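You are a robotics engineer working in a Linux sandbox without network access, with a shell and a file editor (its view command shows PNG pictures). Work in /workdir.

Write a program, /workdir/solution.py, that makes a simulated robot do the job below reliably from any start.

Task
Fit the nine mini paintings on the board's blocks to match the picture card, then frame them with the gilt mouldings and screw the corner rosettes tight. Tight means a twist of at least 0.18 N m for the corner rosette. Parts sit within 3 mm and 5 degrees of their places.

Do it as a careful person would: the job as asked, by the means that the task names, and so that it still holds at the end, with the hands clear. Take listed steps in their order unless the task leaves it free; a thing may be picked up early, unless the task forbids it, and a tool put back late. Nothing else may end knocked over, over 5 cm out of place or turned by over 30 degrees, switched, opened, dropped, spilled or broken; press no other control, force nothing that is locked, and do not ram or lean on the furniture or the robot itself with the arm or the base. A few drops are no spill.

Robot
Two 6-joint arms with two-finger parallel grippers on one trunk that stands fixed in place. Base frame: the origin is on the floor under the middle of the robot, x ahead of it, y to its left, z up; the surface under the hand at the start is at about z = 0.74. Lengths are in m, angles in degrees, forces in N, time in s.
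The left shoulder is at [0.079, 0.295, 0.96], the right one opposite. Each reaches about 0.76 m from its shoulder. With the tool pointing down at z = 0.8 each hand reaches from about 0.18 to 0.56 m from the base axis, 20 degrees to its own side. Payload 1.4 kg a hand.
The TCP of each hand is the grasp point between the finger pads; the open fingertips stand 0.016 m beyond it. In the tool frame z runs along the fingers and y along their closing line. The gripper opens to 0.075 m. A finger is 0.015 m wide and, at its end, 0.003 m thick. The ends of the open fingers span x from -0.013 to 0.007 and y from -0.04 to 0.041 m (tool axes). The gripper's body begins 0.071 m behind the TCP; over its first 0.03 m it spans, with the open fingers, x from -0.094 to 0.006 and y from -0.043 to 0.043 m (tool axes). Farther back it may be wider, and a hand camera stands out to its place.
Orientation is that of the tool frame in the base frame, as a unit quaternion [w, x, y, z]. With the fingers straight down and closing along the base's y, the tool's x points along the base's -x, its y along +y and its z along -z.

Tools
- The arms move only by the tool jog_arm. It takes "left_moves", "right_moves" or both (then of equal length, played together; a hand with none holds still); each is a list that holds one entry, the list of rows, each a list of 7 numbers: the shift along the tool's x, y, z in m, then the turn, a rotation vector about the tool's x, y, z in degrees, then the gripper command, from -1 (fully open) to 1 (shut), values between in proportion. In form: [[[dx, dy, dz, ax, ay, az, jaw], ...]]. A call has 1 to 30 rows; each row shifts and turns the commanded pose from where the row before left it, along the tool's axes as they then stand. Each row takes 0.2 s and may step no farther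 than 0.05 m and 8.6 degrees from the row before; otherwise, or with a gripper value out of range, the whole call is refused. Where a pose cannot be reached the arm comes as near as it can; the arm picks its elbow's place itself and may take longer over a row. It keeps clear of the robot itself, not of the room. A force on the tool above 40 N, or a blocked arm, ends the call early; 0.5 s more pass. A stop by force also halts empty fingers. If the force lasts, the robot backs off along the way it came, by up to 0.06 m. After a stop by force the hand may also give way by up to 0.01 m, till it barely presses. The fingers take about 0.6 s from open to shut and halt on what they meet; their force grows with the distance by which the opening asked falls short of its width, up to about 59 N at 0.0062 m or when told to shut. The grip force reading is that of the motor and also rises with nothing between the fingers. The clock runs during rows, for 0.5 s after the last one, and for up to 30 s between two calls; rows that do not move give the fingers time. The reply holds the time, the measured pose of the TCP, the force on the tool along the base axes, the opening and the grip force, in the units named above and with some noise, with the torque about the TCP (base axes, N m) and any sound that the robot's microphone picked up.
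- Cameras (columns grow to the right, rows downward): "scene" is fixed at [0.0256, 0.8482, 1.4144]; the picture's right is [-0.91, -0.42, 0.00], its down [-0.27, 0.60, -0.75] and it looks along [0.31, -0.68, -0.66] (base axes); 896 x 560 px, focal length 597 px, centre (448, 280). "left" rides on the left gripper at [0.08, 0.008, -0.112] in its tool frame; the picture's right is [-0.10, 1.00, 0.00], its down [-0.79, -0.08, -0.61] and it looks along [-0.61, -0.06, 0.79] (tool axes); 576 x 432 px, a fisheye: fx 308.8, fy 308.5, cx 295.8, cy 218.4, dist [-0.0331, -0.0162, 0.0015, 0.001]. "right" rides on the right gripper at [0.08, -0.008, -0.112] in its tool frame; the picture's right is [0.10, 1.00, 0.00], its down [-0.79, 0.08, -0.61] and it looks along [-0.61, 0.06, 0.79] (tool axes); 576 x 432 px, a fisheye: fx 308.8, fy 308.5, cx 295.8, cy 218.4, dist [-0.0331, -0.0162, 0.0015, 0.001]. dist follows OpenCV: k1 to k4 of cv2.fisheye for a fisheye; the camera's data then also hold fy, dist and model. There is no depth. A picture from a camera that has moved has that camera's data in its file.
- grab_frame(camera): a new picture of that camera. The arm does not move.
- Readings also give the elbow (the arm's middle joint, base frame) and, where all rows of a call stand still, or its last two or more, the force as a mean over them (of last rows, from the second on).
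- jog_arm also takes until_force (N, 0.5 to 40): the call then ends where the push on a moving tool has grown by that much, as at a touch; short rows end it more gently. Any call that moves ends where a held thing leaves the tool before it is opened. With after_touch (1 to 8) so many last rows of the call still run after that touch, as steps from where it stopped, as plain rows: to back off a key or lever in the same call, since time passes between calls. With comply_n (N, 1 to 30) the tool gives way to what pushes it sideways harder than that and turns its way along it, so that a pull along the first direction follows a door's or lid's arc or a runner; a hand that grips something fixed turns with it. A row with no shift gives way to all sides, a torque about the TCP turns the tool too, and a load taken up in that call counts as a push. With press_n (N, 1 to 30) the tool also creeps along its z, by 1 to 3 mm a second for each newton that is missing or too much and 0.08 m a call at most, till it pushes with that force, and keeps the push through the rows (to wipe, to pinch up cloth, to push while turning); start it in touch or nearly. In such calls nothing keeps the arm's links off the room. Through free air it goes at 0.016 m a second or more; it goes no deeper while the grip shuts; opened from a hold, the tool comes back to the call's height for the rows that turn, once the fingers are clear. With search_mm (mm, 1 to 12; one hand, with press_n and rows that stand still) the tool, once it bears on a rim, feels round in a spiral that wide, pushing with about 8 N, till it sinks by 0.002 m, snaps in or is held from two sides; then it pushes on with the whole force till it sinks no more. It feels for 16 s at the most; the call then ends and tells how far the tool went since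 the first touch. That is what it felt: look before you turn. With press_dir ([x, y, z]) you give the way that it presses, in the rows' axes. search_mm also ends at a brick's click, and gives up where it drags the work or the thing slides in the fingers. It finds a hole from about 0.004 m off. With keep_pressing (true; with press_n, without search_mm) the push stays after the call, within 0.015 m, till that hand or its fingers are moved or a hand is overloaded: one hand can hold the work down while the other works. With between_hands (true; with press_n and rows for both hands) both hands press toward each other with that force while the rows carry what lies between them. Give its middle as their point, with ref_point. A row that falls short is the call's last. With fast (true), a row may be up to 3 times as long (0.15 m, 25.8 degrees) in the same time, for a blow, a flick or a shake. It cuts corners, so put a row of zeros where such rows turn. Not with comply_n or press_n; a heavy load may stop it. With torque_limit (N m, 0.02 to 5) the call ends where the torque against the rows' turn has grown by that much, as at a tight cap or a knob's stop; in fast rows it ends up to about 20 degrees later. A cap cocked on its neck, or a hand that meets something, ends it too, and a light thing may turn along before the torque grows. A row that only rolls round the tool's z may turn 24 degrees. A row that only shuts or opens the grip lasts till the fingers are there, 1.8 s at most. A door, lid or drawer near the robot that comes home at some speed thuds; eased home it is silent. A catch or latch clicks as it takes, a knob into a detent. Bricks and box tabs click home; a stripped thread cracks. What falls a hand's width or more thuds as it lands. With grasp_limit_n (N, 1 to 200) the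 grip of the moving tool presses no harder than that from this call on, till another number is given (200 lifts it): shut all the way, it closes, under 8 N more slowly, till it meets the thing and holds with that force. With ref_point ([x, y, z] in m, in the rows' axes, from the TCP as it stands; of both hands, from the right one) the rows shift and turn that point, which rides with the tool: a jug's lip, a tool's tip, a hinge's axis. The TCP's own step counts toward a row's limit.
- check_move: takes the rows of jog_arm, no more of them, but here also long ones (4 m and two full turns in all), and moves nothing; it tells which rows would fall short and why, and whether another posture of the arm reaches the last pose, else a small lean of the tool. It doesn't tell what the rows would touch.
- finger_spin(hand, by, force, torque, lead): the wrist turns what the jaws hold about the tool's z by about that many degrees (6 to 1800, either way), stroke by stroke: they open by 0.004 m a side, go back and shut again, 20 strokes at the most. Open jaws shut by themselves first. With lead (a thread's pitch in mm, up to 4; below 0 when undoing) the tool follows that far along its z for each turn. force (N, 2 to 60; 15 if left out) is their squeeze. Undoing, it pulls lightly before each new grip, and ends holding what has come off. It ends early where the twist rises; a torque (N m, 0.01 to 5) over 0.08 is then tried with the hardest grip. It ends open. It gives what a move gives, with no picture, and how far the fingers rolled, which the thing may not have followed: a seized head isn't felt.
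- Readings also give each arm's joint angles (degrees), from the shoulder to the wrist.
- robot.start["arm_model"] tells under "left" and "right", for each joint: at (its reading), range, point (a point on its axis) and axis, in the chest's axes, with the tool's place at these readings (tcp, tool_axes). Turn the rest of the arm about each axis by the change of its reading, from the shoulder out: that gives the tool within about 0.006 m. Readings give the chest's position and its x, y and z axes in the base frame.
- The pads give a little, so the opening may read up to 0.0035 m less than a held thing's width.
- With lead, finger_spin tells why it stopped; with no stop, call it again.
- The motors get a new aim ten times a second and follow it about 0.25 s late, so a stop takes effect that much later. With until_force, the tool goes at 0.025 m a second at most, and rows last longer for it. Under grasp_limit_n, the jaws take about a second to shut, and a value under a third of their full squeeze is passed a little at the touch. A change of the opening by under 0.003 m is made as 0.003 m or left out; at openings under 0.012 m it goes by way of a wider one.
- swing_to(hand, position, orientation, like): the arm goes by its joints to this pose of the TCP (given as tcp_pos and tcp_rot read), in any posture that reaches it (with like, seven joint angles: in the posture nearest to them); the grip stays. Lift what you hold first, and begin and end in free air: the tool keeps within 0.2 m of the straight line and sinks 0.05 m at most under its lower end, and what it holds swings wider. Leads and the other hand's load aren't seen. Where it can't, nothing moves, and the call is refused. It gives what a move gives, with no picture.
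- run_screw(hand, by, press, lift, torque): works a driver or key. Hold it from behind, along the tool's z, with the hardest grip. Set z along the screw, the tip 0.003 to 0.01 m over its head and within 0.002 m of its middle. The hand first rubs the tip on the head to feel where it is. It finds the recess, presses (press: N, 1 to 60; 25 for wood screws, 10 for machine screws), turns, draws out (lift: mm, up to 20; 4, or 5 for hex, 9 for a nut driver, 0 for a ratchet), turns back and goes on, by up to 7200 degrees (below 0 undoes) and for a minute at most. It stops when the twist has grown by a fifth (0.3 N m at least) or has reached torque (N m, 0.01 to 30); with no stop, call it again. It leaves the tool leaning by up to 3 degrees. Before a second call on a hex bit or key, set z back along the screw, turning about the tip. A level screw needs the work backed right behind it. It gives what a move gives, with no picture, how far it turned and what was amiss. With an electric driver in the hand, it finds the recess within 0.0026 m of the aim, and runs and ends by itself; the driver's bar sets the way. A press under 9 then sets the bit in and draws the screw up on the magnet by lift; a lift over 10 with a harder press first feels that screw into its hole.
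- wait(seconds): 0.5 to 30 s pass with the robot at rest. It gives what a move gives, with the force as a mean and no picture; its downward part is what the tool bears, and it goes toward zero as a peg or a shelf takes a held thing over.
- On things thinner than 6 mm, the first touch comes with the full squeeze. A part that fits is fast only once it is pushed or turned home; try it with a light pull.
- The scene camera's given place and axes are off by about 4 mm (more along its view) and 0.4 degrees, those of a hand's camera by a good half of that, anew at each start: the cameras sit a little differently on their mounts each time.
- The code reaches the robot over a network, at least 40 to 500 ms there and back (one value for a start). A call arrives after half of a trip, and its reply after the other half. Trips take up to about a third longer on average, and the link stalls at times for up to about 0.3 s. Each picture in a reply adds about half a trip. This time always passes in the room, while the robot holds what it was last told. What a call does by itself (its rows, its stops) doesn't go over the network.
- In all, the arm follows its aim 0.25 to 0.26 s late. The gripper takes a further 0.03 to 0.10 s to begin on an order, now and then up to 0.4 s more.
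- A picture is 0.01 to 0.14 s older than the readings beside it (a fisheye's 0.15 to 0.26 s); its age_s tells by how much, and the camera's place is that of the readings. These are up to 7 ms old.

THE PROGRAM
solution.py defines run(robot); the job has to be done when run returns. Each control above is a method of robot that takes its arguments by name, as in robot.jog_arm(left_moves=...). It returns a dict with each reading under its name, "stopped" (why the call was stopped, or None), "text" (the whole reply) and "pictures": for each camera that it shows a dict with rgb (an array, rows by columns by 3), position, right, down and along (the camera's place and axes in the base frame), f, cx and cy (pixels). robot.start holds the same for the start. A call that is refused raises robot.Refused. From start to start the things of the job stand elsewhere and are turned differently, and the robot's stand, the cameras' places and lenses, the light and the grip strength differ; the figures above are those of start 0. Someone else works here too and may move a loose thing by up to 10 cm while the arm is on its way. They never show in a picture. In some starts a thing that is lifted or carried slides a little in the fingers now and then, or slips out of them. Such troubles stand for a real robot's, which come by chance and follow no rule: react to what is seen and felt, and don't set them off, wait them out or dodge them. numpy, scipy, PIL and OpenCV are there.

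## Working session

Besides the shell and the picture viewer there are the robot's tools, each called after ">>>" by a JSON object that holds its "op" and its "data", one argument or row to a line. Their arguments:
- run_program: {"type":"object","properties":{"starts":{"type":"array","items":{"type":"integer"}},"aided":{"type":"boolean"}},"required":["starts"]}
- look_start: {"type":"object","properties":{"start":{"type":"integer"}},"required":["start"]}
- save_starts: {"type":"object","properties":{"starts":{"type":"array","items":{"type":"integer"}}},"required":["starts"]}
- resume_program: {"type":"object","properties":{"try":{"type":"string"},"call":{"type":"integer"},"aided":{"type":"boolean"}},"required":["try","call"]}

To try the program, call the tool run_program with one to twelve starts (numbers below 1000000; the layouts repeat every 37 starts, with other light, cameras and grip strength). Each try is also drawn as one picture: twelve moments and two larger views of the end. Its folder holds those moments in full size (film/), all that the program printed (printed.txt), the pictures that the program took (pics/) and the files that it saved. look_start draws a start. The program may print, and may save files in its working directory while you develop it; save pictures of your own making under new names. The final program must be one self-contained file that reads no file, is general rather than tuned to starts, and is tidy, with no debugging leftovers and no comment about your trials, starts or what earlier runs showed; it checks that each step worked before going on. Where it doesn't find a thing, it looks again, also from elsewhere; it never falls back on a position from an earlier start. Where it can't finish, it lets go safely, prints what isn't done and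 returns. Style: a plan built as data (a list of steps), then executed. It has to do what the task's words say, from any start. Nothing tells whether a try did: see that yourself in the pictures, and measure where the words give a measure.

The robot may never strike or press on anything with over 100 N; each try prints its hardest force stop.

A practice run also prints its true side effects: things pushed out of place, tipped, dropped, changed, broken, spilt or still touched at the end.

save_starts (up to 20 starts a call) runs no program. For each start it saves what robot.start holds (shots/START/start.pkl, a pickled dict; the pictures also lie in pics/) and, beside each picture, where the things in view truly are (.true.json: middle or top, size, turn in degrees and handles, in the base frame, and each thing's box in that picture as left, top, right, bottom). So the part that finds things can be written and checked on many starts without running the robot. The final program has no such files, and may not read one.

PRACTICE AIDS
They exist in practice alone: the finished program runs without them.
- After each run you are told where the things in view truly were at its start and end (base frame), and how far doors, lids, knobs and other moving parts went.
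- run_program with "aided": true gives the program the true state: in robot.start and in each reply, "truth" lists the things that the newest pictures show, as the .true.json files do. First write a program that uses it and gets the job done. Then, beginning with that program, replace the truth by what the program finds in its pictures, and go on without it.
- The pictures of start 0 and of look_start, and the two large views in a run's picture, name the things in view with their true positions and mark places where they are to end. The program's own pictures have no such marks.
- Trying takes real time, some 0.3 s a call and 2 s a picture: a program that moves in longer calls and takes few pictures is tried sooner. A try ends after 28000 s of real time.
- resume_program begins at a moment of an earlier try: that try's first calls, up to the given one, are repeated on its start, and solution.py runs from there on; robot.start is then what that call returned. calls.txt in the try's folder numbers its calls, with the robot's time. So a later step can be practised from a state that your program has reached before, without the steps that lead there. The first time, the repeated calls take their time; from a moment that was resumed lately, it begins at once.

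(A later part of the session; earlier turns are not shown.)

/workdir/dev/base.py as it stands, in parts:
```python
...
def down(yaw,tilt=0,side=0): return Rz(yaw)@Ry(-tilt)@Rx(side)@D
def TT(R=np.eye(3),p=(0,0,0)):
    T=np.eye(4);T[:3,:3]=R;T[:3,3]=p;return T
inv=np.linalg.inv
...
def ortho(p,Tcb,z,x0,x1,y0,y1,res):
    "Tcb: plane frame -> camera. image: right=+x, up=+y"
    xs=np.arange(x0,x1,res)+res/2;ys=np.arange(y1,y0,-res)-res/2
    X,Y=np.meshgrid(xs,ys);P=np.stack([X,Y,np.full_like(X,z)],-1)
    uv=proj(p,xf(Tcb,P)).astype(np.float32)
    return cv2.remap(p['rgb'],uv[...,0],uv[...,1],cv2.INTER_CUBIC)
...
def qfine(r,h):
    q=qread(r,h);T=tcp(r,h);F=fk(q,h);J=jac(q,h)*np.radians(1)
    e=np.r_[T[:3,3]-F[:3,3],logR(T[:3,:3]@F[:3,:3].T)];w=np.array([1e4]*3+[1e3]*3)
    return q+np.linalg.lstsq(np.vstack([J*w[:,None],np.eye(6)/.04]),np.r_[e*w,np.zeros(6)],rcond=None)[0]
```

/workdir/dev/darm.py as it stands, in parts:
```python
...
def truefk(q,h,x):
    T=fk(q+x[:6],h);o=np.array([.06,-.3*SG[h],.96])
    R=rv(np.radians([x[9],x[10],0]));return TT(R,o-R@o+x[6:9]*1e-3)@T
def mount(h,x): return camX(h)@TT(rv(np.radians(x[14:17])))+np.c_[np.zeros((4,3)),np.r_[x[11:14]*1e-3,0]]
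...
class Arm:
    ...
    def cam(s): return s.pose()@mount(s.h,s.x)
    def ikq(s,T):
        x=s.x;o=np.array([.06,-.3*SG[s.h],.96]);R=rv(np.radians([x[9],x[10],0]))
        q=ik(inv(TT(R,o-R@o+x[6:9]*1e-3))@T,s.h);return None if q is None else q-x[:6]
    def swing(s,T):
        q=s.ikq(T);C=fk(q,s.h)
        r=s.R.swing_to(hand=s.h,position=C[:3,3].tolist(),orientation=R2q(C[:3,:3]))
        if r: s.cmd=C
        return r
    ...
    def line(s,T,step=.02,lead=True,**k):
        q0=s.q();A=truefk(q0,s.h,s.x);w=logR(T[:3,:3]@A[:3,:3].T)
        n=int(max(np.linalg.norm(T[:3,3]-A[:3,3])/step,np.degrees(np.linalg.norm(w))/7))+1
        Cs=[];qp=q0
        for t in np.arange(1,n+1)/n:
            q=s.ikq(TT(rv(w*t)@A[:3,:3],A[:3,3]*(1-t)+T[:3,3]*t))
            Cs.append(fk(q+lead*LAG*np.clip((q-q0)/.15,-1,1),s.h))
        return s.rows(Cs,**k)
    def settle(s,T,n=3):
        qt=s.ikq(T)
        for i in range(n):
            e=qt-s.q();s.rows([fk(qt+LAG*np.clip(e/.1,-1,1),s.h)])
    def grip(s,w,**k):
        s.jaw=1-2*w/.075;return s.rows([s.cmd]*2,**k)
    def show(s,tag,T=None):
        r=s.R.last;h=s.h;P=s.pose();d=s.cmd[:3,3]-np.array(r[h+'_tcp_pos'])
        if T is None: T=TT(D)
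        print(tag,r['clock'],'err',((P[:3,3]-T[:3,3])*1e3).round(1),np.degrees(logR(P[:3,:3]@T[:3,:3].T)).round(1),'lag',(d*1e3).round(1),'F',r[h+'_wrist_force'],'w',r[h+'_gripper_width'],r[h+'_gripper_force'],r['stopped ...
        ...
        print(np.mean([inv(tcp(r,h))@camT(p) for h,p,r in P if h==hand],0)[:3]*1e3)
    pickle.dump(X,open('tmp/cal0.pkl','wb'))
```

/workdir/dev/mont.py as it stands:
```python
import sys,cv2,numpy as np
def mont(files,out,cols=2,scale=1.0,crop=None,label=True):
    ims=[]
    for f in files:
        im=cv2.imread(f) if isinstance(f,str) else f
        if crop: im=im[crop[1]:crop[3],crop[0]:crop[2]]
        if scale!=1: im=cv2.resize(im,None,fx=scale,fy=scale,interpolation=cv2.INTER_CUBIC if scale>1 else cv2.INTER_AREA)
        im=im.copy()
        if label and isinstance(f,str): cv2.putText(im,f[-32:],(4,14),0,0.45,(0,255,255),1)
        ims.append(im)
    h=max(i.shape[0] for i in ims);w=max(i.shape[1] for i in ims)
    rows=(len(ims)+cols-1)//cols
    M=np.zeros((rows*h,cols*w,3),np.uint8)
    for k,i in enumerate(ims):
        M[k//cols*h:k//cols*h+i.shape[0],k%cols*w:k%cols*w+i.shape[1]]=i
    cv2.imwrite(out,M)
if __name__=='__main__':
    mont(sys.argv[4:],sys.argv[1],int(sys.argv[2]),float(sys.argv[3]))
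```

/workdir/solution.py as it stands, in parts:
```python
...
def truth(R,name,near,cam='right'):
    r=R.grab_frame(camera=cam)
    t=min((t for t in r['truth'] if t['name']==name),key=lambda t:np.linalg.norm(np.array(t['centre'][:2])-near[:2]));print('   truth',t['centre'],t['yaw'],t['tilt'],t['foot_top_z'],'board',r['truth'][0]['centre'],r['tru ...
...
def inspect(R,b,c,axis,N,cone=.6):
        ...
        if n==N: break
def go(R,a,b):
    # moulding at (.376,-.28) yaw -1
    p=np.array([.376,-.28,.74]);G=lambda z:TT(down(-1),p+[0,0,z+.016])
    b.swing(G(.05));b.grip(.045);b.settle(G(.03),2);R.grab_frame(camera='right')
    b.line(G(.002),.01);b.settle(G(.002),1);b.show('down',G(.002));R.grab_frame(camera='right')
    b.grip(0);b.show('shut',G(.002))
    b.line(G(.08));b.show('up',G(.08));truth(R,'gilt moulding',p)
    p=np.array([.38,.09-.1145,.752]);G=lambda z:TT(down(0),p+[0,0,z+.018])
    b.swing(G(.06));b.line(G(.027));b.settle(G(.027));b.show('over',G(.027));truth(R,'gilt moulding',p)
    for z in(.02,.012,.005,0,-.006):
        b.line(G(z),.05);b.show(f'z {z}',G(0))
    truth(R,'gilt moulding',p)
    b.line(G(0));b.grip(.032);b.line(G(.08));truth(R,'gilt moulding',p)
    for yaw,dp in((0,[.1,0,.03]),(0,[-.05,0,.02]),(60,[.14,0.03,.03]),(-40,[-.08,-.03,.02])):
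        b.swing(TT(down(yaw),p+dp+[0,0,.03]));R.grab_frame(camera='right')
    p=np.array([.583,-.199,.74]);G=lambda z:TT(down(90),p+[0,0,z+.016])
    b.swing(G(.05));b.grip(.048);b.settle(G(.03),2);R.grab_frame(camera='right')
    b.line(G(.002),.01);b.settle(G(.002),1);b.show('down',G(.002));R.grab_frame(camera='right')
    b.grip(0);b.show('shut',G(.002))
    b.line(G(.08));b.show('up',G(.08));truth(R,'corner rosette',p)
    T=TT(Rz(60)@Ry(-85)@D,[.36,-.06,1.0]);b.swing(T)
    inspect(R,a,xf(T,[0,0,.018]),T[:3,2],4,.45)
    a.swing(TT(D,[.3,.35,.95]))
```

View /workdir/tmp/a.png

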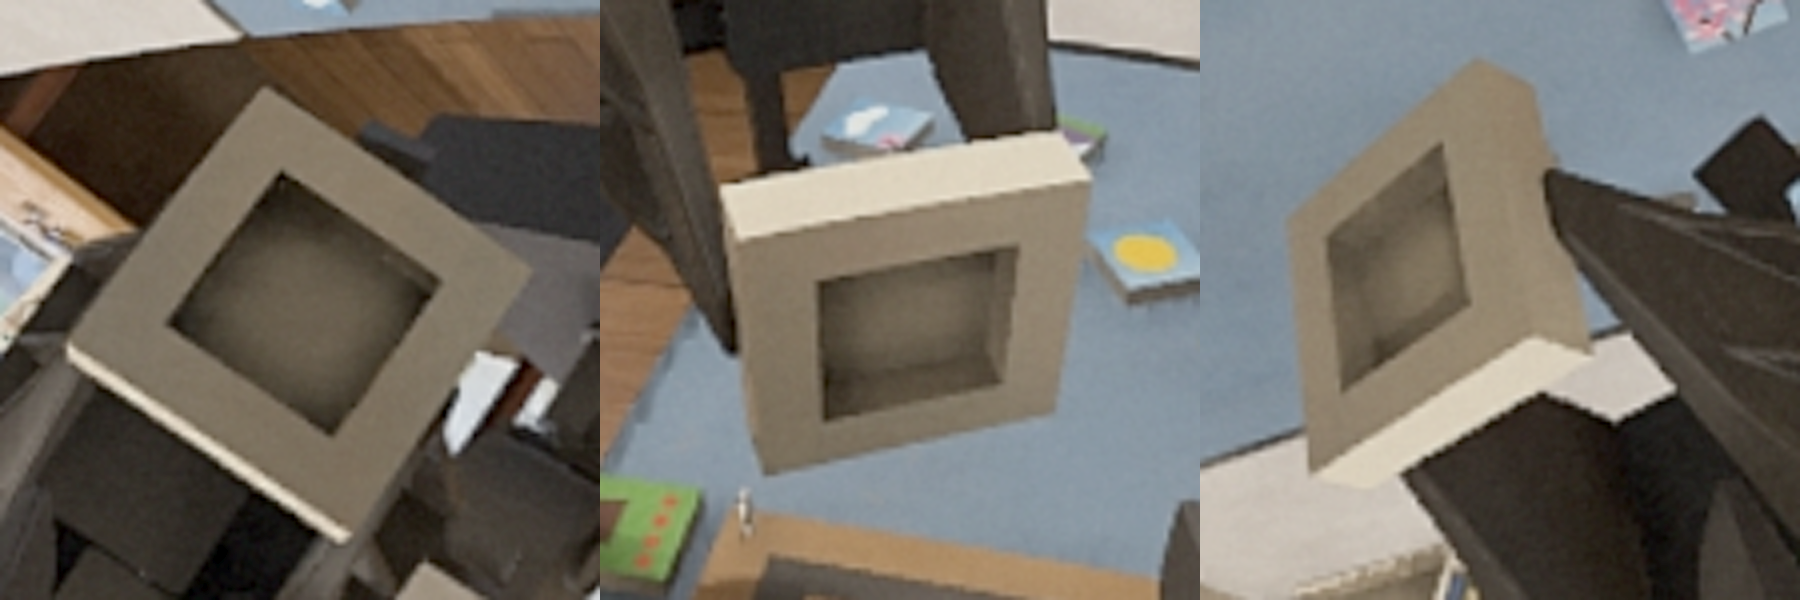

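>>> {"op": "run_program", "data": {
  "starts": [0],
  "aided": true
}}

```text
start 0: the program crashed; ended at 23 s after 27 calls; force stops 0; side effects: none; picture: runs/007_start0/film.png
truly, at the start (base frame, m): mounting board middle [0.38, 0.09, 0.757], turned -90.0 degrees; mini painting middle [0.267, 0.345, 0.746], turned -172.0 degrees; mini painting middle [0.234, 0.535, 0.746], turned 76.0 degrees; mini painting middle [0.403, 0.434, 0.746], turned 32.0 degrees; mini painting middle [0.32, 0.454, 0.746], turned 166.0 degrees; mini painting middle [0.336, 0.545, 0.746], turned 160.0 degrees; mini painting middle [0.557, 0.234, 0.746], turned 6.0 degrees; mini painting middle [0.214, 0.198, 0.746], turned 92.0 degrees; mini painting middle [0.568, 0.082, 0.746], turned 13.0 degrees; mini painting middle [0.489, 0.49, 0.746], turned -63.0 degrees; gilt moulding middle [0.328, -0.104, 0.747], turned -1.0 degrees; gilt moulding middle [0.38, -0.146, 0.747], turned -180.0 degrees; gilt moulding middle [0.325, -0.205, 0.747], turned 179.0 degrees; gilt moulding middle [0.376, -0.28, 0.747], turned -1.0 degrees; corner rosette middle [0.648, -0.259, 0.746], turned 69.0 degrees; corner rosette middle [0.583, -0.199, 0.746], turned -68.0 degrees
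truly, at the end (base frame, m): mounting board middle [0.38, 0.09, 0.757], turned -90.0 degrees; mini painting middle [0.267, 0.345, 0.746], turned -172.0 degrees; mini painting middle [0.234, 0.535, 0.746], turned 76.0 degrees; mini painting middle [0.403, 0.434, 0.746], turned 32.0 degrees; mini painting middle [0.32, 0.454, 0.746], turned 166.0 degrees; mini painting middle [0.336, 0.545, 0.746], turned 160.0 degrees; mini painting middle [0.557, 0.234, 0.746], turned 6.0 degrees; mini painting middle [0.214, 0.198, 0.746], turned 92.0 degrees; mini painting middle [0.568, 0.082, 0.746], turned 13.0 degrees; mini painting middle [0.489, 0.49, 0.746], turned -63.0 degrees; gilt moulding middle [0.328, -0.104, 0.747], turned -1.0 degrees; gilt moulding middle [0.38, -0.146, 0.747], turned -180.0 degrees; gilt moulding middle [0.325, -0.205, 0.747], turned 179.0 degrees; gilt moulding middle [0.38, -0.026, 0.759], turned 0.0 degrees; corner rosette middle [0.648, -0.259, 0.746], turned 69.0 degrees; corner rosette middle [0.583, -0.199, 0.746], turned -68.0 degrees
down 6.3 err [-1.7 -0.3 -0.1] [-0.3  0.3 -0.1] lag [ 0.9 -0.1  0.5] F [0.0, 0.5, -0.3] w 0.045 0.1  
shut 8.2 err [-3.3 -0.7  0.1] [-0.2  0.4 -0.3] lag [2.5 0.3 0.3] F [-0.8, 0.1, 0.3] w 0.0231 59.1  
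up 9.7 err [ 1.3  0.8 -1.1] [ 0.1 -0.2  0.2] lag [1.8 0.1 6.3] F [1.2, -1.0, -1.7] w 0.0228 59.2  
   truth [0.38, -0.279, 0.824] -1.0 1 [0.816, 0.832] board [0.38, 0.09, 0.757] -90.0
over 14.7 err [-1.  -0.5 -0.9] [-0.1  0.2 -0. ] lag [ 0.5 -0.3 -0.6] F [-0.3, 0.3, -0.6] w 0.0228 59.0  
   truth [0.381, -0.024, 0.787] 0.0 1 [0.779, 0.794] board [0.38, 0.09, 0.757] -90.0
z 0.02 15.7 err [-1.9 -0.5 20. ] [-0.   0.2 -0. ] lag [-0.9 -1.9 -6.4] F [-0.5, -0.7, 0.4] w 0.0228 58.7  
z 0.012 16.5 err [-1.4  0.3 11. ] [-0.1  0.2  0. ] lag [ 1.3 -1.4 -3.9] F [1.4, 1.0, -0.9] w 0.0228 59.3  
z 0.005 17.5 err [-1.8 -0.8  3.4] [-0.2  0.3  0. ] lag [-0.9 -2.2 -4.9] F [0.4, -0.6, 1.0] w 0.0228 59.0  
z 0 18.3 err [-1.6 -0.2  2.1] [-0.4  0.6 -0. ] lag [ 1.9  0.1 -6.5] F [-1.7, -1.5, 1.3] w 0.0228 58.5  
z -0.006 19.2 err [-1.3 -1.1  1.7] [-0.4  0.6 -0. ] lag [ -1.8  -1.7 -14.1] F [-0.4, -0.1, 6.7] w 0.0228 59.2  
   truth [0.38, -0.025, 0.763] 0.0 1 [0.755, 0.77] board [0.38, 0.09, 0.757] -90.0
   truth [0.38, -0.026, 0.759] 0.0 0 [0.752, 0.766] board [0.38, 0.09, 0.757] -90.0
Traceback (most recent call last):
  File "solution.py", line 8, in run
    try: go(R,a,b)
         ~~^^^^^^^
  File "solution.py", line 34, in go
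    b.swing(TT(down(yaw),p+dp+[0,0,.03]));R.grab_frame(camera='right')
    ~~~~~~~^^^^^^^^^^^^^^^^^^^^^^^^^^^^^^
  File "/workdir/dev/darm.py", line 29, in swing
    q=s.ikq(T);C=fk(q,s.h)
                 ~~^^^^^^^
  File "/workdir/dev/base.py", line 67, in fk
    def fk(q,h,G=GEO): return frames(q,h,G)[-1]
                              ~~~~~~^^^^^^^
  File "/workdir/dev/base.py", line 63, in frames
    T=TT(Rz(q[0]),[.06,-.3*SG[h],.96]);F=[T]
            ~^^^
TypeError: 'NoneType' object is not subscriptable
```

```bash
cd /workdir; python3 - <<'E'
s=open('solution.py').read()
i=s.index("    # moulding at");j=s.index("    for yaw,dp in")
s=s[:i]+"    p=np.array([.38,.09-.1145,.752])\n"+s[j:]
s=s.replace("((0,[.1,0,.03]),(0,[-.05,0,.02]),(60,[.14,0.03,.03]),(-40,[-.08,-.03,.02]))","((60,[.08,0.02,.02]),(0,[-.07,0,.02]),(100,[-.1,0.0,.02]))")
s=s.replace("p=np.array([.583,-.199,.74]);G=lambda z:TT(down(90),p+[0,0,z+.016])","p=np.array([.583,-.199,.74]);G=lambda z:TT(down(115),p+[0,0,z+.016])\n    print(b.ikq(G(.05)),b.ikq(G(0)))")
open('solution.py','w').write(s)
import sys; sys.path.insert(0,'dev')
from darm import *
X=pickle.load(open('tmp/cal0.pkl','rb'));b=Arm(None,'right',X['right'])
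for yaw in(-100,-90,90,100,115): print(b.ikq(TT(down(yaw),[.583,-.199,.76])),b.ikq(TT(down(yaw),[.583,-.199,.8])))
print([b.ikq(TT(down(y),np.array([.38,-.0245,.782])+d)) for y,d in((60,[.08,0.02,.02]),(0,[-.07,0,.02]),(100,[-.1,0.0,.02]))])
E
python3 - <<'E'
import sys; sys.path.insert(0,'/workdir/dev')
from darm import *
X=pickle.load(open('/workdir/tmp/cal0.pkl','rb'));b=Arm(None,'right',X['right'])
L=pickle.load(open('/workdir/runs/004_start0/log.pkl','rb'))
p=[r for n,k,r in L if n=='grab_frame'][-2]['pictures']['right'];r=[r for n,k,r in L if n=='swing_to'][-2]
C=truefk(qfine(r,'right'),'right',X['right'])@mount('right',X['right'])
im=ortho(p,inv(C),.75,.2,.7,-.55,-.05,.001)
g=(im[...,0].astype(int)-im[...,2]>50).astype(np.uint8)
n,lab,st,ce=cv2.connectedComponentsWithStats(g)
for s,c in zip(st,ce):
    if 400<s[4]<2500: print(s[4],.2+c[0]*.001,-.05-c[1]*.001)
E
```

```text
[  5.29  82.9   20.25  81.24  -1.86 108.28] None
None None
None None
None None
None None
[None, array([40.72, 40.64, 91.7 , 51.82, -2.04, 43.71]), array([ 53.56,  36.17,  99.34,  48.55,  -2.06, -43.45])]
911 0.5720010976948409 -0.059512623490669596
969 0.4075252837977297 -0.37766873065015477
```

```bash
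cd /workdir; python3 - <<'E'
s=open('solution.py').read()
i=s.index("def go(R,a,b)")
s=s[:i]+'''def go(R,a,b):
    p=np.array([.38,.09-.1145,.752])
    for yaw,dp in((0,[-.07,0,.02]),(100,[-.1,0.0,.02])):
        b.swing(TT(down(yaw),p+dp+[0,0,.03]));R.grab_frame(camera='right')
    def pose(p,yaw,tilt,z): 
        Rm=down(yaw,tilt);return TT(Rm,np.array([p[0],p[1],z])-Rm@[0,0,.012])
    p=np.array([.583,-.199]);G=lambda z:pose(p,10,28,.746+z)
    b.swing(G(.05));b.grip(.048);b.settle(G(.03),1);R.grab_frame(camera='right')
    b.line(G(.0),.01);b.settle(G(0),1);b.show('down',G(0));R.grab_frame(camera='right')
    b.grip(0);b.show('shut',G(0))
    b.line(G(.05));truth(R,'corner rosette',p)
    p=np.array([.38,-.28]);G=lambda z:pose(p,10,28,.746+z)
    b.swing(G(.05));b.line(G(-.003),.01);b.grip(.048);b.line(G(.04));truth(R,'corner rosette',p)
    p=np.array([t['centre'][:2] for t in R.log[-1][2]['truth'] if t['name']=='corner rosette'][1]);G=lambda z:pose(p,10,0,.746+z)
    b.swing(G(.03));b.line(G(.0),.01);b.settle(G(0),1);b.show('down',G(0));R.grab_frame(camera='right')
    b.grip(0);b.show('shut',G(0))
    b.line(G(.08));truth(R,'corner rosette',p);print('held',xf(inv(b.pose()),[t['centre'] for t in R.log[-1][2]['truth'] if t['name']=='corner rosette'][1])*1e3)
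    T=TT(Rz(60)@Ry(-85)@D,[.36,-.06,1.0]);b.swing(T)
    inspect(R,a,xf(T,[0,0,.018]),T[:3,2],4,.45)
    a.swing(TT(D,[.3,.35,.95]))
    p=np.array([.38-.1145,.09-.1145]);G=lambda z:pose(p,50,0,.7735+.006+z)
    b.swing(G(.04));b.line(G(.005));b.settle(G(.005));b.show('over',G(0));truth(R,'corner rosette',p)
    for z in(0,-.004,-.008,-.014):
        b.line(G(z),.05);b.show(f'z {z}',G(0));truth(R,'corner rosette',p)
'''
open('solution.py','w').write(s)
E
```

```text
(no output)
```

>>> {"op": "resume_program", "data": {
  "try": "runs/007_start0",
  "call": 27,
  "aided": true
}}

```text
start 0: the program crashed; ended at 41 s after 19 calls; force stops 0; side effects: none; picture: runs/008_start0/film.png
truly, at the start (base frame, m): mounting board middle [0.38, 0.09, 0.757], turned -90.0 degrees; mini painting middle [0.267, 0.345, 0.746], turned -172.0 degrees; mini painting middle [0.234, 0.535, 0.746], turned 76.0 degrees; mini painting middle [0.403, 0.434, 0.746], turned 32.0 degrees; mini painting middle [0.32, 0.454, 0.746], turned 166.0 degrees; mini painting middle [0.336, 0.545, 0.746], turned 160.0 degrees; mini painting middle [0.557, 0.234, 0.746], turned 6.0 degrees; mini painting middle [0.214, 0.198, 0.746], turned 92.0 degrees; mini painting middle [0.568, 0.082, 0.746], turned 13.0 degrees; mini painting middle [0.489, 0.49, 0.746], turned -63.0 degrees; gilt moulding middle [0.328, -0.104, 0.747], turned -1.0 degrees; gilt moulding middle [0.38, -0.146, 0.747], turned -180.0 degrees; gilt moulding middle [0.325, -0.205, 0.747], turned 179.0 degrees; gilt moulding middle [0.376, -0.28, 0.747], turned -1.0 degrees; corner rosette middle [0.648, -0.259, 0.746], turned 69.0 degrees; corner rosette middle [0.583, -0.199, 0.746], turned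 -68.0 degrees
truly, at the end (base frame, m): mounting board middle [0.38, 0.09, 0.757], turned -90.0 degrees; mini painting middle [0.267, 0.345, 0.746], turned -172.0 degrees; mini painting middle [0.234, 0.535, 0.746], turned 76.0 degrees; mini painting middle [0.403, 0.434, 0.746], turned 32.0 degrees; mini painting middle [0.32, 0.454, 0.746], turned 166.0 degrees; mini painting middle [0.336, 0.545, 0.746], turned 160.0 degrees; mini painting middle [0.557, 0.234, 0.746], turned 6.0 degrees; mini painting middle [0.214, 0.198, 0.746], turned 92.0 degrees; mini painting middle [0.568, 0.082, 0.746], turned 13.0 degrees; mini painting middle [0.489, 0.49, 0.746], turned -63.0 degrees; gilt moulding middle [0.328, -0.104, 0.747], turned -1.0 degrees; gilt moulding middle [0.38, -0.146, 0.747], turned -180.0 degrees; gilt moulding middle [0.325, -0.205, 0.747], turned 179.0 degrees; gilt moulding middle [0.38, -0.026, 0.759], turned 0.0 degrees; corner rosette middle [0.648, -0.259, 0.746], turned 69.0 degrees; corner rosette middle [0.583, -0.196, 0.746], turned -67.0 degrees
down 31.7 err [-0.2 -1.5  2.9] [ 0.   0.2 -0.1] lag [ 1.2  3.5 -6.5] F [-3.5, -0.2, 1.6] w 0.048 0.0  
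shut 33.1 err [ 2.4 -0.   3.5] [ 0.1 -0.3 -0.1] lag [-1.5  2.1 -6.9] F [-1.2, 0.2, 0.0] w 0.03 59.0  
STOPPED jog_arm stopped in row 3 (right hand): the held thing left the tool; the commanded pose is now the measured one
   truth [0.583, -0.196, 0.746] -67.0 0 [0.74, 0.753] board [0.38, 0.09, 0.757] -90.0
   truth [0.583, -0.196, 0.746] -67.0 0 [0.74, 0.753] board [0.38, 0.09, 0.757] -90.0
Traceback (most recent call last):
  File "solution.py", line 8, in run
    try: go(R,a,b)
         ~~^^^^^^^
  File "solution.py", line 34, in go
    b.swing(G(.03));b.line(G(.0),.01);b.settle(G(0),1);b.show('down',G(0));R.grab_frame(camera='right')
    ~~~~~~~^^^^^^^^
  File "/workdir/dev/darm.py", line 29, in swing
    q=s.ikq(T);C=fk(q,s.h)
                 ~~^^^^^^^
  File "/workdir/dev/base.py", line 67, in fk
    def fk(q,h,G=GEO): return frames(q,h,G)[-1]
                              ~~~~~~^^^^^^^
  File "/workdir/dev/base.py", line 63, in frames
    T=TT(Rz(q[0]),[.06,-.3*SG[h],.96]);F=[T]
            ~^^^
TypeError: 'NoneType' object is not subscriptable
```

```bash
cd /workdir; f=($(ls runs/008_start0/pics/*.png | grep right)); echo ${f[@]##*/}; python3 dev/mont.py tmp/a.png 2 1.5 ${f[@]: -6:4}
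```

```text
032_right.png 034_right.png 036_right.png 041_right.png 044_right.png 048_right.png 054_right.png
```

View /workdir/tmp/a.png

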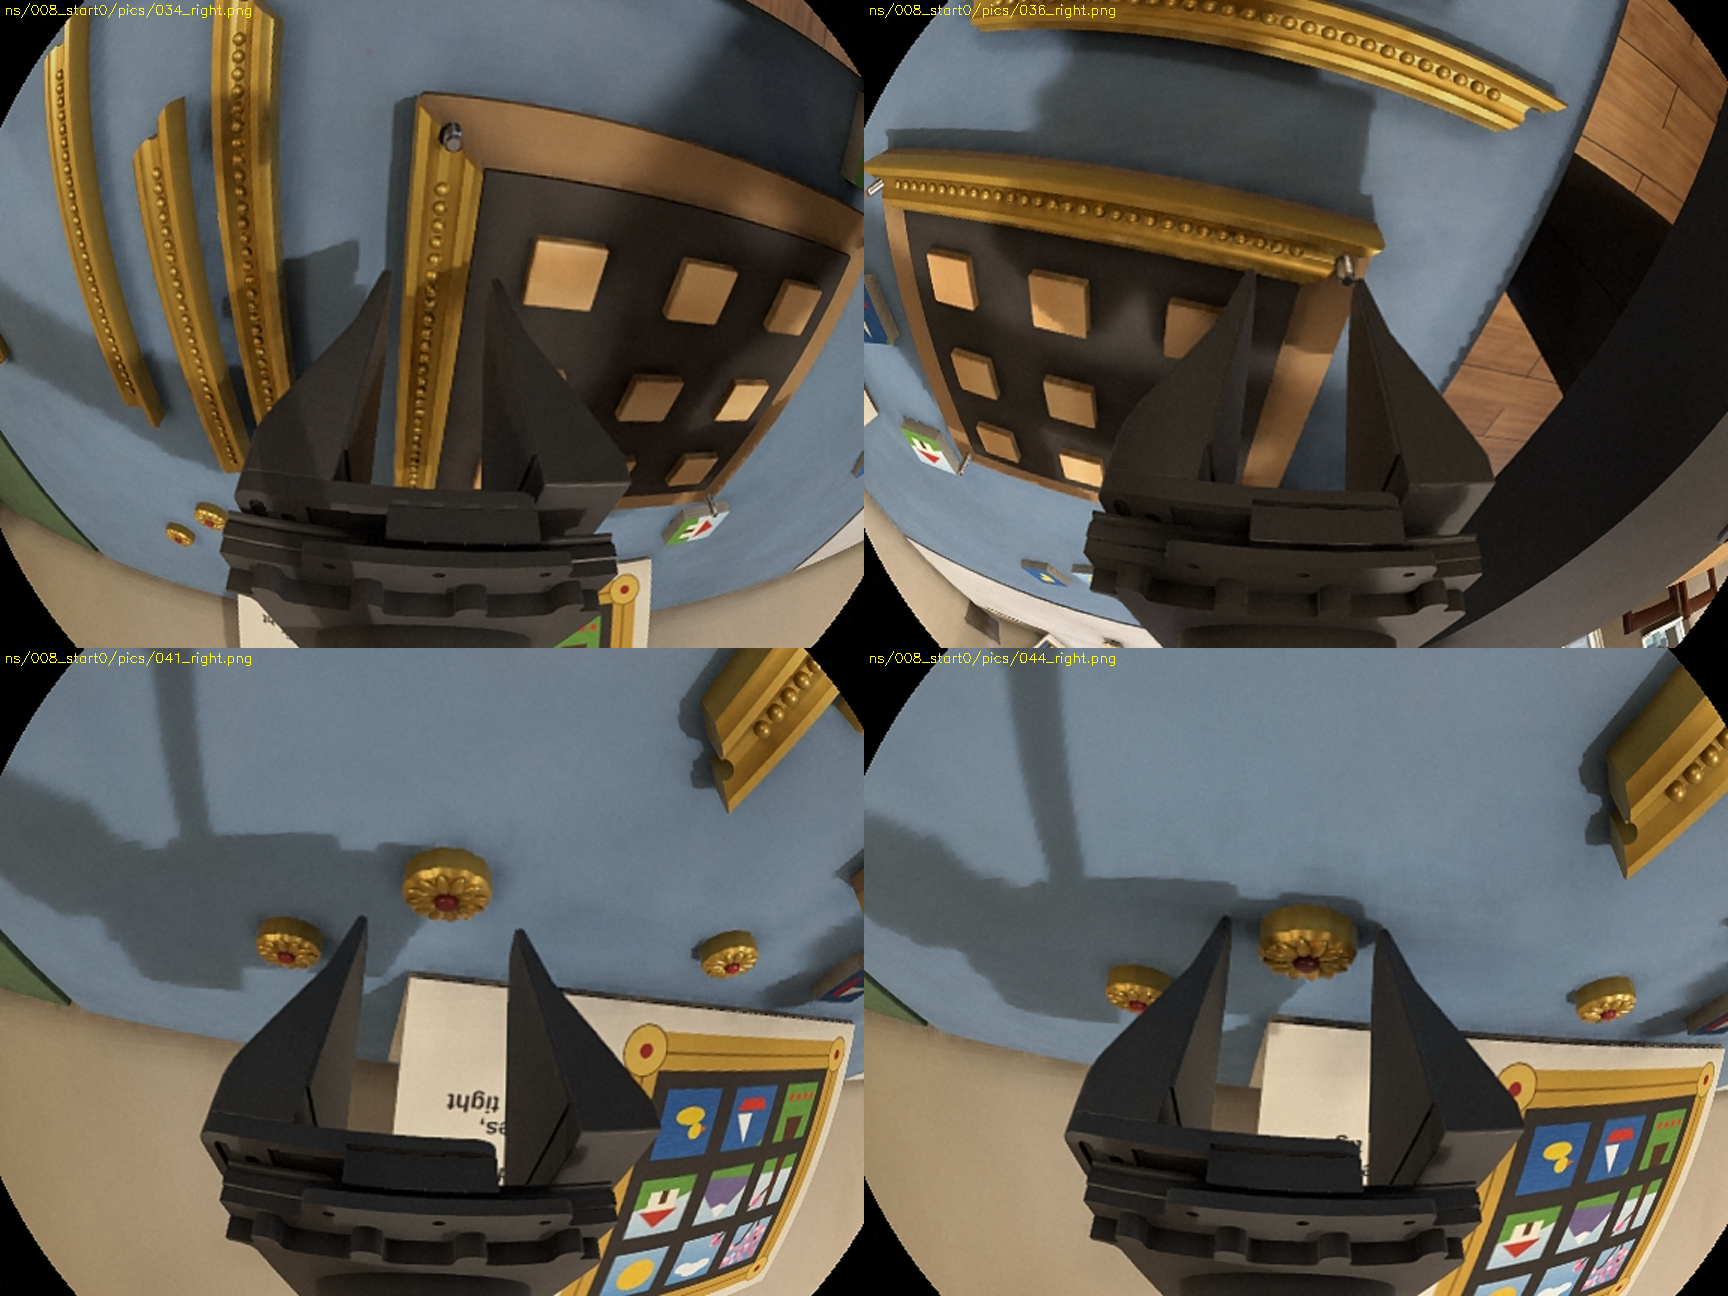

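```bash
cd /workdir; python3 - <<'E'
s=open('solution.py').read()
i=s.index("def go(R,a,b)")
s=s[:i]+'''def gem(R,b,p,z):
    pic=R.grab_frame(camera=b.h)['pictures'][b.h]
    im=ortho(pic,inv(b.cam()),z,p[0]-.02,p[0]+.02,p[1]-.02,p[1]+.02,.00025).astype(float)
    w=(im[...,0]>1.7*im[...,1]+5);ys,xs=np.nonzero(w)
    g=np.array([p[0]-.02+(xs.mean()+.5)*.00025,p[1]+.02-(ys.mean()+.5)*.00025,z]);print('gem',g*1e3,'in tool',xf(inv(b.pose()),g)*1e3);return g
def go(R,a,b):
    b.jaw=-.3
    def pose(p,yaw,tilt,z): 
        Rm=down(yaw,tilt);return TT(Rm,np.array([p[0],p[1],z])-Rm@[0,0,.012])
    p=np.array([.4075,-.3777]);G=lambda z:pose(p,0,0,.744+z)
    b.swing(G(.05));b.grip(.048);b.settle(G(.02),1);p=gem(R,b,p,.752)
    b.line(G(.0),.01);b.settle(G(0),2);b.show('down',G(0));gem(R,b,p,.752)
    b.line(G(-.008),.01);b.show('touch',G(0));gem(R,b,p,.752);b.line(G(0));b.settle(G(0),1);b.show('down',G(0))
    b.grip(0);b.show('shut',G(0));g=xf(inv(b.pose()),gem(R,b,p,.752))
    b.line(G(.08));R.grab_frame(camera='right')
    T=TT(Rz(60)@Ry(-85)@D,[.36,-.06,1.0]);b.swing(T)
    inspect(R,a,xf(T,[0,0,.018]),T[:3,2],3,.6)
    inspect(R,a,xf(T,[0,0,.0]),T[:3,1],2,.9)
    inspect(R,a,xf(T,[0,0,.0]),-T[:3,0],2,.9)
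    a.swing(TT(D,[.3,.35,.95]))
    p=np.array([.38-.1145,.09-.1145]);G=lambda z:TT(down(50),np.r_[p,.7735+.012+z]-down(50)@g)
    b.swing(G(.04));b.line(G(.005));b.settle(G(.005));b.show('over',G(0));R.grab_frame(camera='right')
    for z in(0,-.004,-.008,-.014):
        b.line(G(z),.05);b.show(f'z {z}',G(0))
    R.grab_frame(camera='right')
'''
open('solution.py','w').write(s)
E
```

```text
(no output)
```

>>> {"op": "resume_program", "data": {
  "try": "runs/007_start0",
  "call": 27,
  "aided": true
}}

```text
start 0: the program ran to its end; ended at 60 s after 45 calls; force stops 0; side effects: nine rose3 is still touched; picture: runs/009_start0/film.png
truly, at the start (base frame, m): mounting board middle [0.38, 0.09, 0.757], turned -90.0 degrees; mini painting middle [0.267, 0.345, 0.746], turned -172.0 degrees; mini painting middle [0.234, 0.535, 0.746], turned 76.0 degrees; mini painting middle [0.403, 0.434, 0.746], turned 32.0 degrees; mini painting middle [0.32, 0.454, 0.746], turned 166.0 degrees; mini painting middle [0.336, 0.545, 0.746], turned 160.0 degrees; mini painting middle [0.557, 0.234, 0.746], turned 6.0 degrees; mini painting middle [0.214, 0.198, 0.746], turned 92.0 degrees; mini painting middle [0.568, 0.082, 0.746], turned 13.0 degrees; mini painting middle [0.489, 0.49, 0.746], turned -63.0 degrees; gilt moulding middle [0.328, -0.104, 0.747], turned -1.0 degrees; gilt moulding middle [0.38, -0.146, 0.747], turned -180.0 degrees; gilt moulding middle [0.325, -0.205, 0.747], turned 179.0 degrees; gilt moulding middle [0.376, -0.28, 0.747], turned -1.0 degrees; corner rosette middle [0.648, -0.259, 0.746], turned 69.0 degrees; corner rosette middle [0.583, -0.199, 0.746], turned -68.0 degrees
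truly, at the end (base frame, m): mounting board middle [0.38, 0.09, 0.757], turned -90.0 degrees; mini painting middle [0.267, 0.345, 0.746], turned -172.0 degrees; mini painting middle [0.234, 0.535, 0.746], turned 76.0 degrees; mini painting middle [0.403, 0.434, 0.746], turned 32.0 degrees; mini painting middle [0.32, 0.454, 0.746], turned 166.0 degrees; mini painting middle [0.336, 0.545, 0.746], turned 160.0 degrees; mini painting middle [0.557, 0.234, 0.746], turned 6.0 degrees; mini painting middle [0.214, 0.198, 0.746], turned 92.0 degrees; mini painting middle [0.568, 0.082, 0.746], turned 13.0 degrees; mini painting middle [0.489, 0.49, 0.746], turned -63.0 degrees; gilt moulding middle [0.328, -0.104, 0.747], turned -1.0 degrees; gilt moulding middle [0.38, -0.146, 0.747], turned -180.0 degrees; gilt moulding middle [0.325, -0.205, 0.747], turned 179.0 degrees; gilt moulding middle [0.38, -0.026, 0.759], turned 0.0 degrees; corner rosette middle [0.648, -0.259, 0.746], turned 69.0 degrees; corner rosette middle [0.583, -0.199, 0.746], turned -68.0 degrees
gem [ 414.   -377.63  752.  ] in tool [-7.91 -0.11 24.59]
down 29.7 err [-2.6 -0.3  2.6] [-0.1  0.6  0. ] lag [ 1.5  2.4 -7.2] F [-2.0, 0.5, 0.4] w 0.048 0.0  
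gem [ 414.46 -378.01  752.  ] in tool [-3.15 -0.07  6.57]
touch 30.9 err [-2.6 -0.5  2.3] [-0.2  0.6  0. ] lag [ -1.7   2.5 -16. ] F [-0.6, 0.7, 6.4] w 0.048 0.2  
gem [ 414.39 -378.27  752.  ] in tool [-3.   -0.1   6.31]
down 32.8 err [-2.6 -0.9  2.6] [-0.2  0.6 -0. ] lag [ 0.4  2.7 -7.5] F [0.3, -0.7, 4.0] w 0.048 0.2  
shut 34.5 err [-2.2 -2.   2.2] [-0.4  0.5  0. ] lag [-0.1  3.8 -7. ] F [-0.7, -1.1, 3.6] w 0.0306 59.1  
gem [ 414.55 -379.2   752.  ] in tool [-2.75  0.46  6.21]
REFUSED swing_to it found no way there; nothing moved
REFUSED swing_to it found no way there; nothing moved
over 55.5 err [0.  0.1 5.1] [ 0.1  0.2 -0. ] lag [ 0.6  1.3 -0.7] F [0.2, -0.5, -0.3] w 0.03 56.5  
z 0 56.7 err [ 0.9 -0.1  0.9] [-0.2 -0.2  0.1] lag [-3.2 -3.1 -6. ] F [-0.8, -1.2, 0.4] w 0.03 56.8  
z -0.004 57.5 err [-0.3 -1.  -2.7] [-0.3  0.3  0. ] lag [-3.  -1.5 -6.4] F [-0.9, -0.3, 2.9] w 0.03 57.3  
z -0.008 58.4 err [-0.3 -0.9 -2.9] [-0.3  0.3  0. ] lag [ -2.5  -2.  -10.3] F [-0.5, -0.2, 3.8] w 0.03 56.3  
z -0.014 59.2 err [ 0.1 -1.4 -3.2] [-0.3  0.3  0. ] lag [ -2.9  -1.6 -16. ] F [0.4, -0.6, 8.4] w 0.03 57.4
```

```bash
cd /workdir; d=$(ls -d runs/* | tail -1); f=($(ls $d/pics/*.png | grep left)); echo ${f[@]##*/}; python3 - ${f[@]} $(ls $d/pics/*right.png | tail -2) <<'E'
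import sys; sys.path.insert(0,'dev')
from mont import mont
import cv2,numpy as np
ims=[(255*(cv2.imread(f)/255.)**.7).astype(np.uint8) for f in sys.argv[1:]]
mont(ims,'tmp/a.png',3,2,(150,20,440,260))
E
```

```text
054_left.png 057_left.png 059_left.png 062_left.png 065_left.png 067_left.png 070_left.png
```

View /workdir/tmp/a.png

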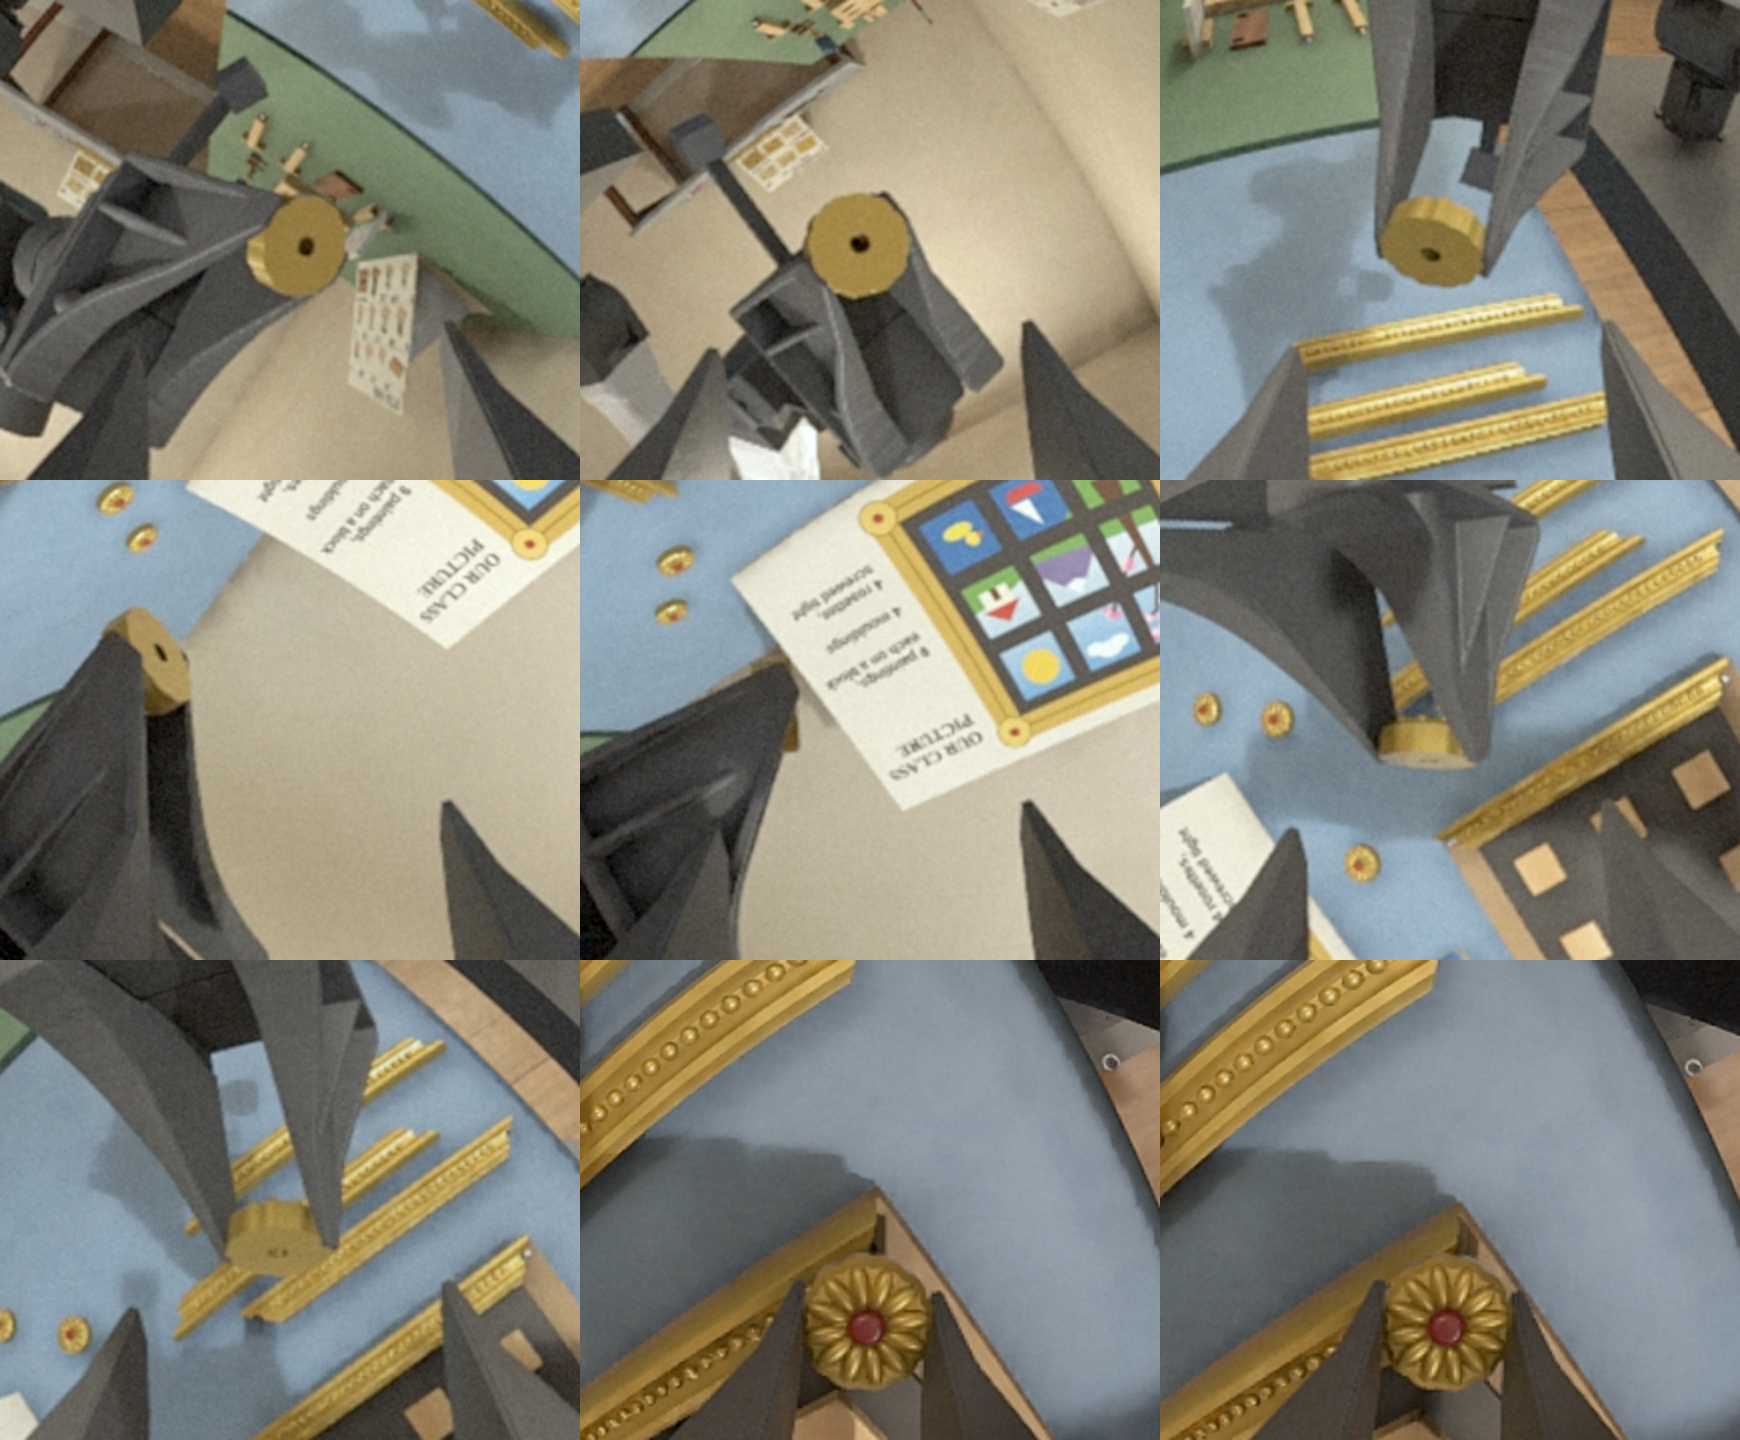

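```bash
cd /workdir; tail -3 runs/009_start0/calls.txt; python3 - <<'E'
s=open('solution.py').read()
i=s.index("def go(R,a,b)")
s=s[:i]+'''def go(R,a,b):
    b.jaw=1
    L=pickle.load(open('/workdir/runs/009_start0/log.pkl','rb'));R.wait(seconds=.5)
    b.cmd=tcp(R.last,'right');T0=b.pose()
    R.jog_arm(right_moves=[[[0,0,-.007,0,0,0,1]]]);b.show('ease',T0)
    for i in range(7):
        r=R.finger_spin(hand='right',by=360,force=15,lead=1.0,torque=.25);b.show('spin',T0)
        print([l for l in r['text'].split('\\n') if not l.startswith(('left','chest','right_'))], r['right_ft_torque'])
        r=R.grab_frame(camera='right');print(r['truth'][0]['centre'],r['truth'][0]['yaw'])
'''
open('solution.py','w').write(s)
E
```

```text
68 58.4 s jog_arm
69 59.2 s jog_arm
70 59.4 s grab_frame
```

>>> {"op": "resume_program", "data": {
  "try": "runs/009_start0",
  "call": 70,
  "aided": true
}}

```text
start 0: the program ran to its end; ended at 151 s after 16 calls; force stops 0; side effects: none; picture: runs/010_start0/film.png
truly, at the start (base frame, m): mounting board middle [0.38, 0.09, 0.757], turned -90.0 degrees; mini painting middle [0.267, 0.345, 0.746], turned -172.0 degrees; mini painting middle [0.234, 0.535, 0.746], turned 76.0 degrees; mini painting middle [0.403, 0.434, 0.746], turned 32.0 degrees; mini painting middle [0.32, 0.454, 0.746], turned 166.0 degrees; mini painting middle [0.336, 0.545, 0.746], turned 160.0 degrees; mini painting middle [0.557, 0.234, 0.746], turned 6.0 degrees; mini painting middle [0.214, 0.198, 0.746], turned 92.0 degrees; mini painting middle [0.568, 0.082, 0.746], turned 13.0 degrees; mini painting middle [0.489, 0.49, 0.746], turned -63.0 degrees; gilt moulding middle [0.328, -0.104, 0.747], turned -1.0 degrees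; gilt moulding middle [0.38, -0.146, 0.747], turned -180.0 degrees; gilt moulding middle [0.325, -0.205, 0.747], turned 179.0 degrees; gilt moulding middle [0.376, -0.28, 0.747], turned -1.0 degrees; corner rosette middle [0.648, -0.259, 0.746], turned 69.0 degrees; corner rosette middle [0.583, -0.199, 0.746], turned -68.0 degrees
truly, at the end (base frame, m): mounting board middle [0.376, 0.093, 0.757], turned -92.0 degrees; mini painting middle [0.267, 0.345, 0.746], turned -172.0 degrees; mini painting middle [0.234, 0.535, 0.746], turned 76.0 degrees; mini painting middle [0.403, 0.434, 0.746], turned 32.0 degrees; mini painting middle [0.32, 0.454, 0.746], turned 166.0 degrees; mini painting middle [0.336, 0.545, 0.746], turned 160.0 degrees; mini painting middle [0.557, 0.234, 0.746], turned 6.0 degrees; mini painting middle [0.214, 0.198, 0.746], turned 92.0 degrees; mini painting middle [0.568, 0.082, 0.746], turned 13.0 degrees; mini painting middle [0.489, 0.49, 0.746], turned -63.0 degrees; gilt moulding middle [0.328, -0.104, 0.747], turned -1.0 degrees; gilt moulding middle [0.38, -0.146, 0.747], turned -180.0 degrees; gilt moulding middle [0.325, -0.205, 0.747], turned 179.0 degrees; gilt moulding middle [0.371, -0.022, 0.759], turned -2.0 degrees; corner rosette middle [0.648, -0.259, 0.746], turned 69.0 degrees; corner rosette middle [0.583, -0.199, 0.746], turned -68.0 degrees
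.1  0.3] [-0. -0. -0.] lag [-0.2  0.1 -0.3] F [0.9, 0.1, 6.5] w 0.03 55.7  
STOPPED finger_spin the grip shut on nothing
spin 85.7 err [-3.2  3.7 -5.9] [-0.1  1.4 79.8] lag [2.1 0.4 8.7] F [-0.7, -0.3, 0.7] w 0.0051 18.6 the grip shut on nothing [('fingers rolled', 100.0), ('strokes', 2)]
['clock: 85.7', 'fingers rolled: 100.0', 'strokes: 2', 'stopped: the grip shut on nothing'] [0.0, 0.0, 0.02]
[0.38, 0.09, 0.757] -90.0
spin 105.0 err [  0.5  -1.2 -10.1] [ -1.5  -0.5 -99. ] lag [-2.5 -0.6 12. ] F [0.0, 0.5, 0.3] w 0.0123 0.0  [('fingers rolled', 360.0), ('strokes', 3)]
['clock: 105.0', 'fingers rolled: 360.0', 'strokes: 3'] [0.01, 0.04, 0.0]
[0.379, 0.091, 0.757] -91.0
spin 140.3 err [ -1.8   2.1 -11.1] [ -1.9  -0.6 -97.4] lag [-0.3 -3.8 12.8] F [0.7, 0.4, -0.8] w 0.0324 0.0  [('fingers rolled', 360.0), ('strokes', 3)]
['clock: 140.3', 'fingers rolled: 360.0', 'strokes: 3'] [0.02, 0.01, 0.03]
[0.376, 0.093, 0.757] -92.0
STOPPED finger_spin the jaws are shut, and hold nothing
spin 144.1 err [ -1.8  -0.7 -11. ] [ -1.9  -1.  -97.7] lag [-0.2 -1.  12.8] F [-0.2, 0.2, -0.2] w 0.0 3.5 the jaws are shut, and hold nothing [('fingers rolled', 0.0), ('strokes', 0)]
['clock: 144.1', 'fingers rolled: 0.0', 'strokes: 0', 'stopped: the jaws are shut, and hold nothing'] [-0.02, -0.01, -0.01]
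[0.376, 0.093, 0.757] -92.0
STOPPED finger_spin the jaws are shut, and hold nothing
spin 146.4 err [ -1.8  -0.6 -11. ] [ -1.9  -1.  -97.7] lag [-0.2 -1.  12.8] F [-0.4, -0.7, -0.4] w 0.0 3.5 the jaws are shut, and hold nothing [('fingers rolled', 0.0), ('strokes', 0)]
['clock: 146.4', 'fingers rolled: 0.0', 'strokes: 0', 'stopped: the jaws are shut, and hold nothing'] [0.02, -0.02, -0.02]
[0.376, 0.093, 0.757] -92.0
STOPPED finger_spin the jaws are shut, and hold nothing
spin 148.7 err [ -1.8  -0.5 -10.9] [ -1.9  -1.  -97.7] lag [-0.3 -1.1 12.7] F [0.4, 0.6, -0.7] w 0.0 3.3 the jaws are shut, and hold nothing [('fingers rolled', 0.0), ('strokes', 0)]
['clock: 148.7', 'fingers rolled: 0.0', 'strokes: 0', 'stopped: the jaws are shut, and hold nothing'] [-0.07, 0.01, -0.01]
[0.376, 0.093, 0.757] -92.0
STOPPED finger_spin the jaws are shut, and hold nothing
spin 151.0 err [ -1.8  -0.5 -10.9] [ -1.9  -1.  -97.7] lag [-0.3 -1.1 12.7] F [0.2, -0.4, -0.6] w 0.0 3.3 the jaws are shut, and hold nothing [('fingers rolled', 0.0), ('strokes', 0)]
['clock: 151.0', 'fingers rolled: 0.0', 'strokes: 0', 'stopped: the jaws are shut, and hold nothing'] [-0.01, -0.01, 0.04]
[0.376, 0.093, 0.757] -92.0
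```

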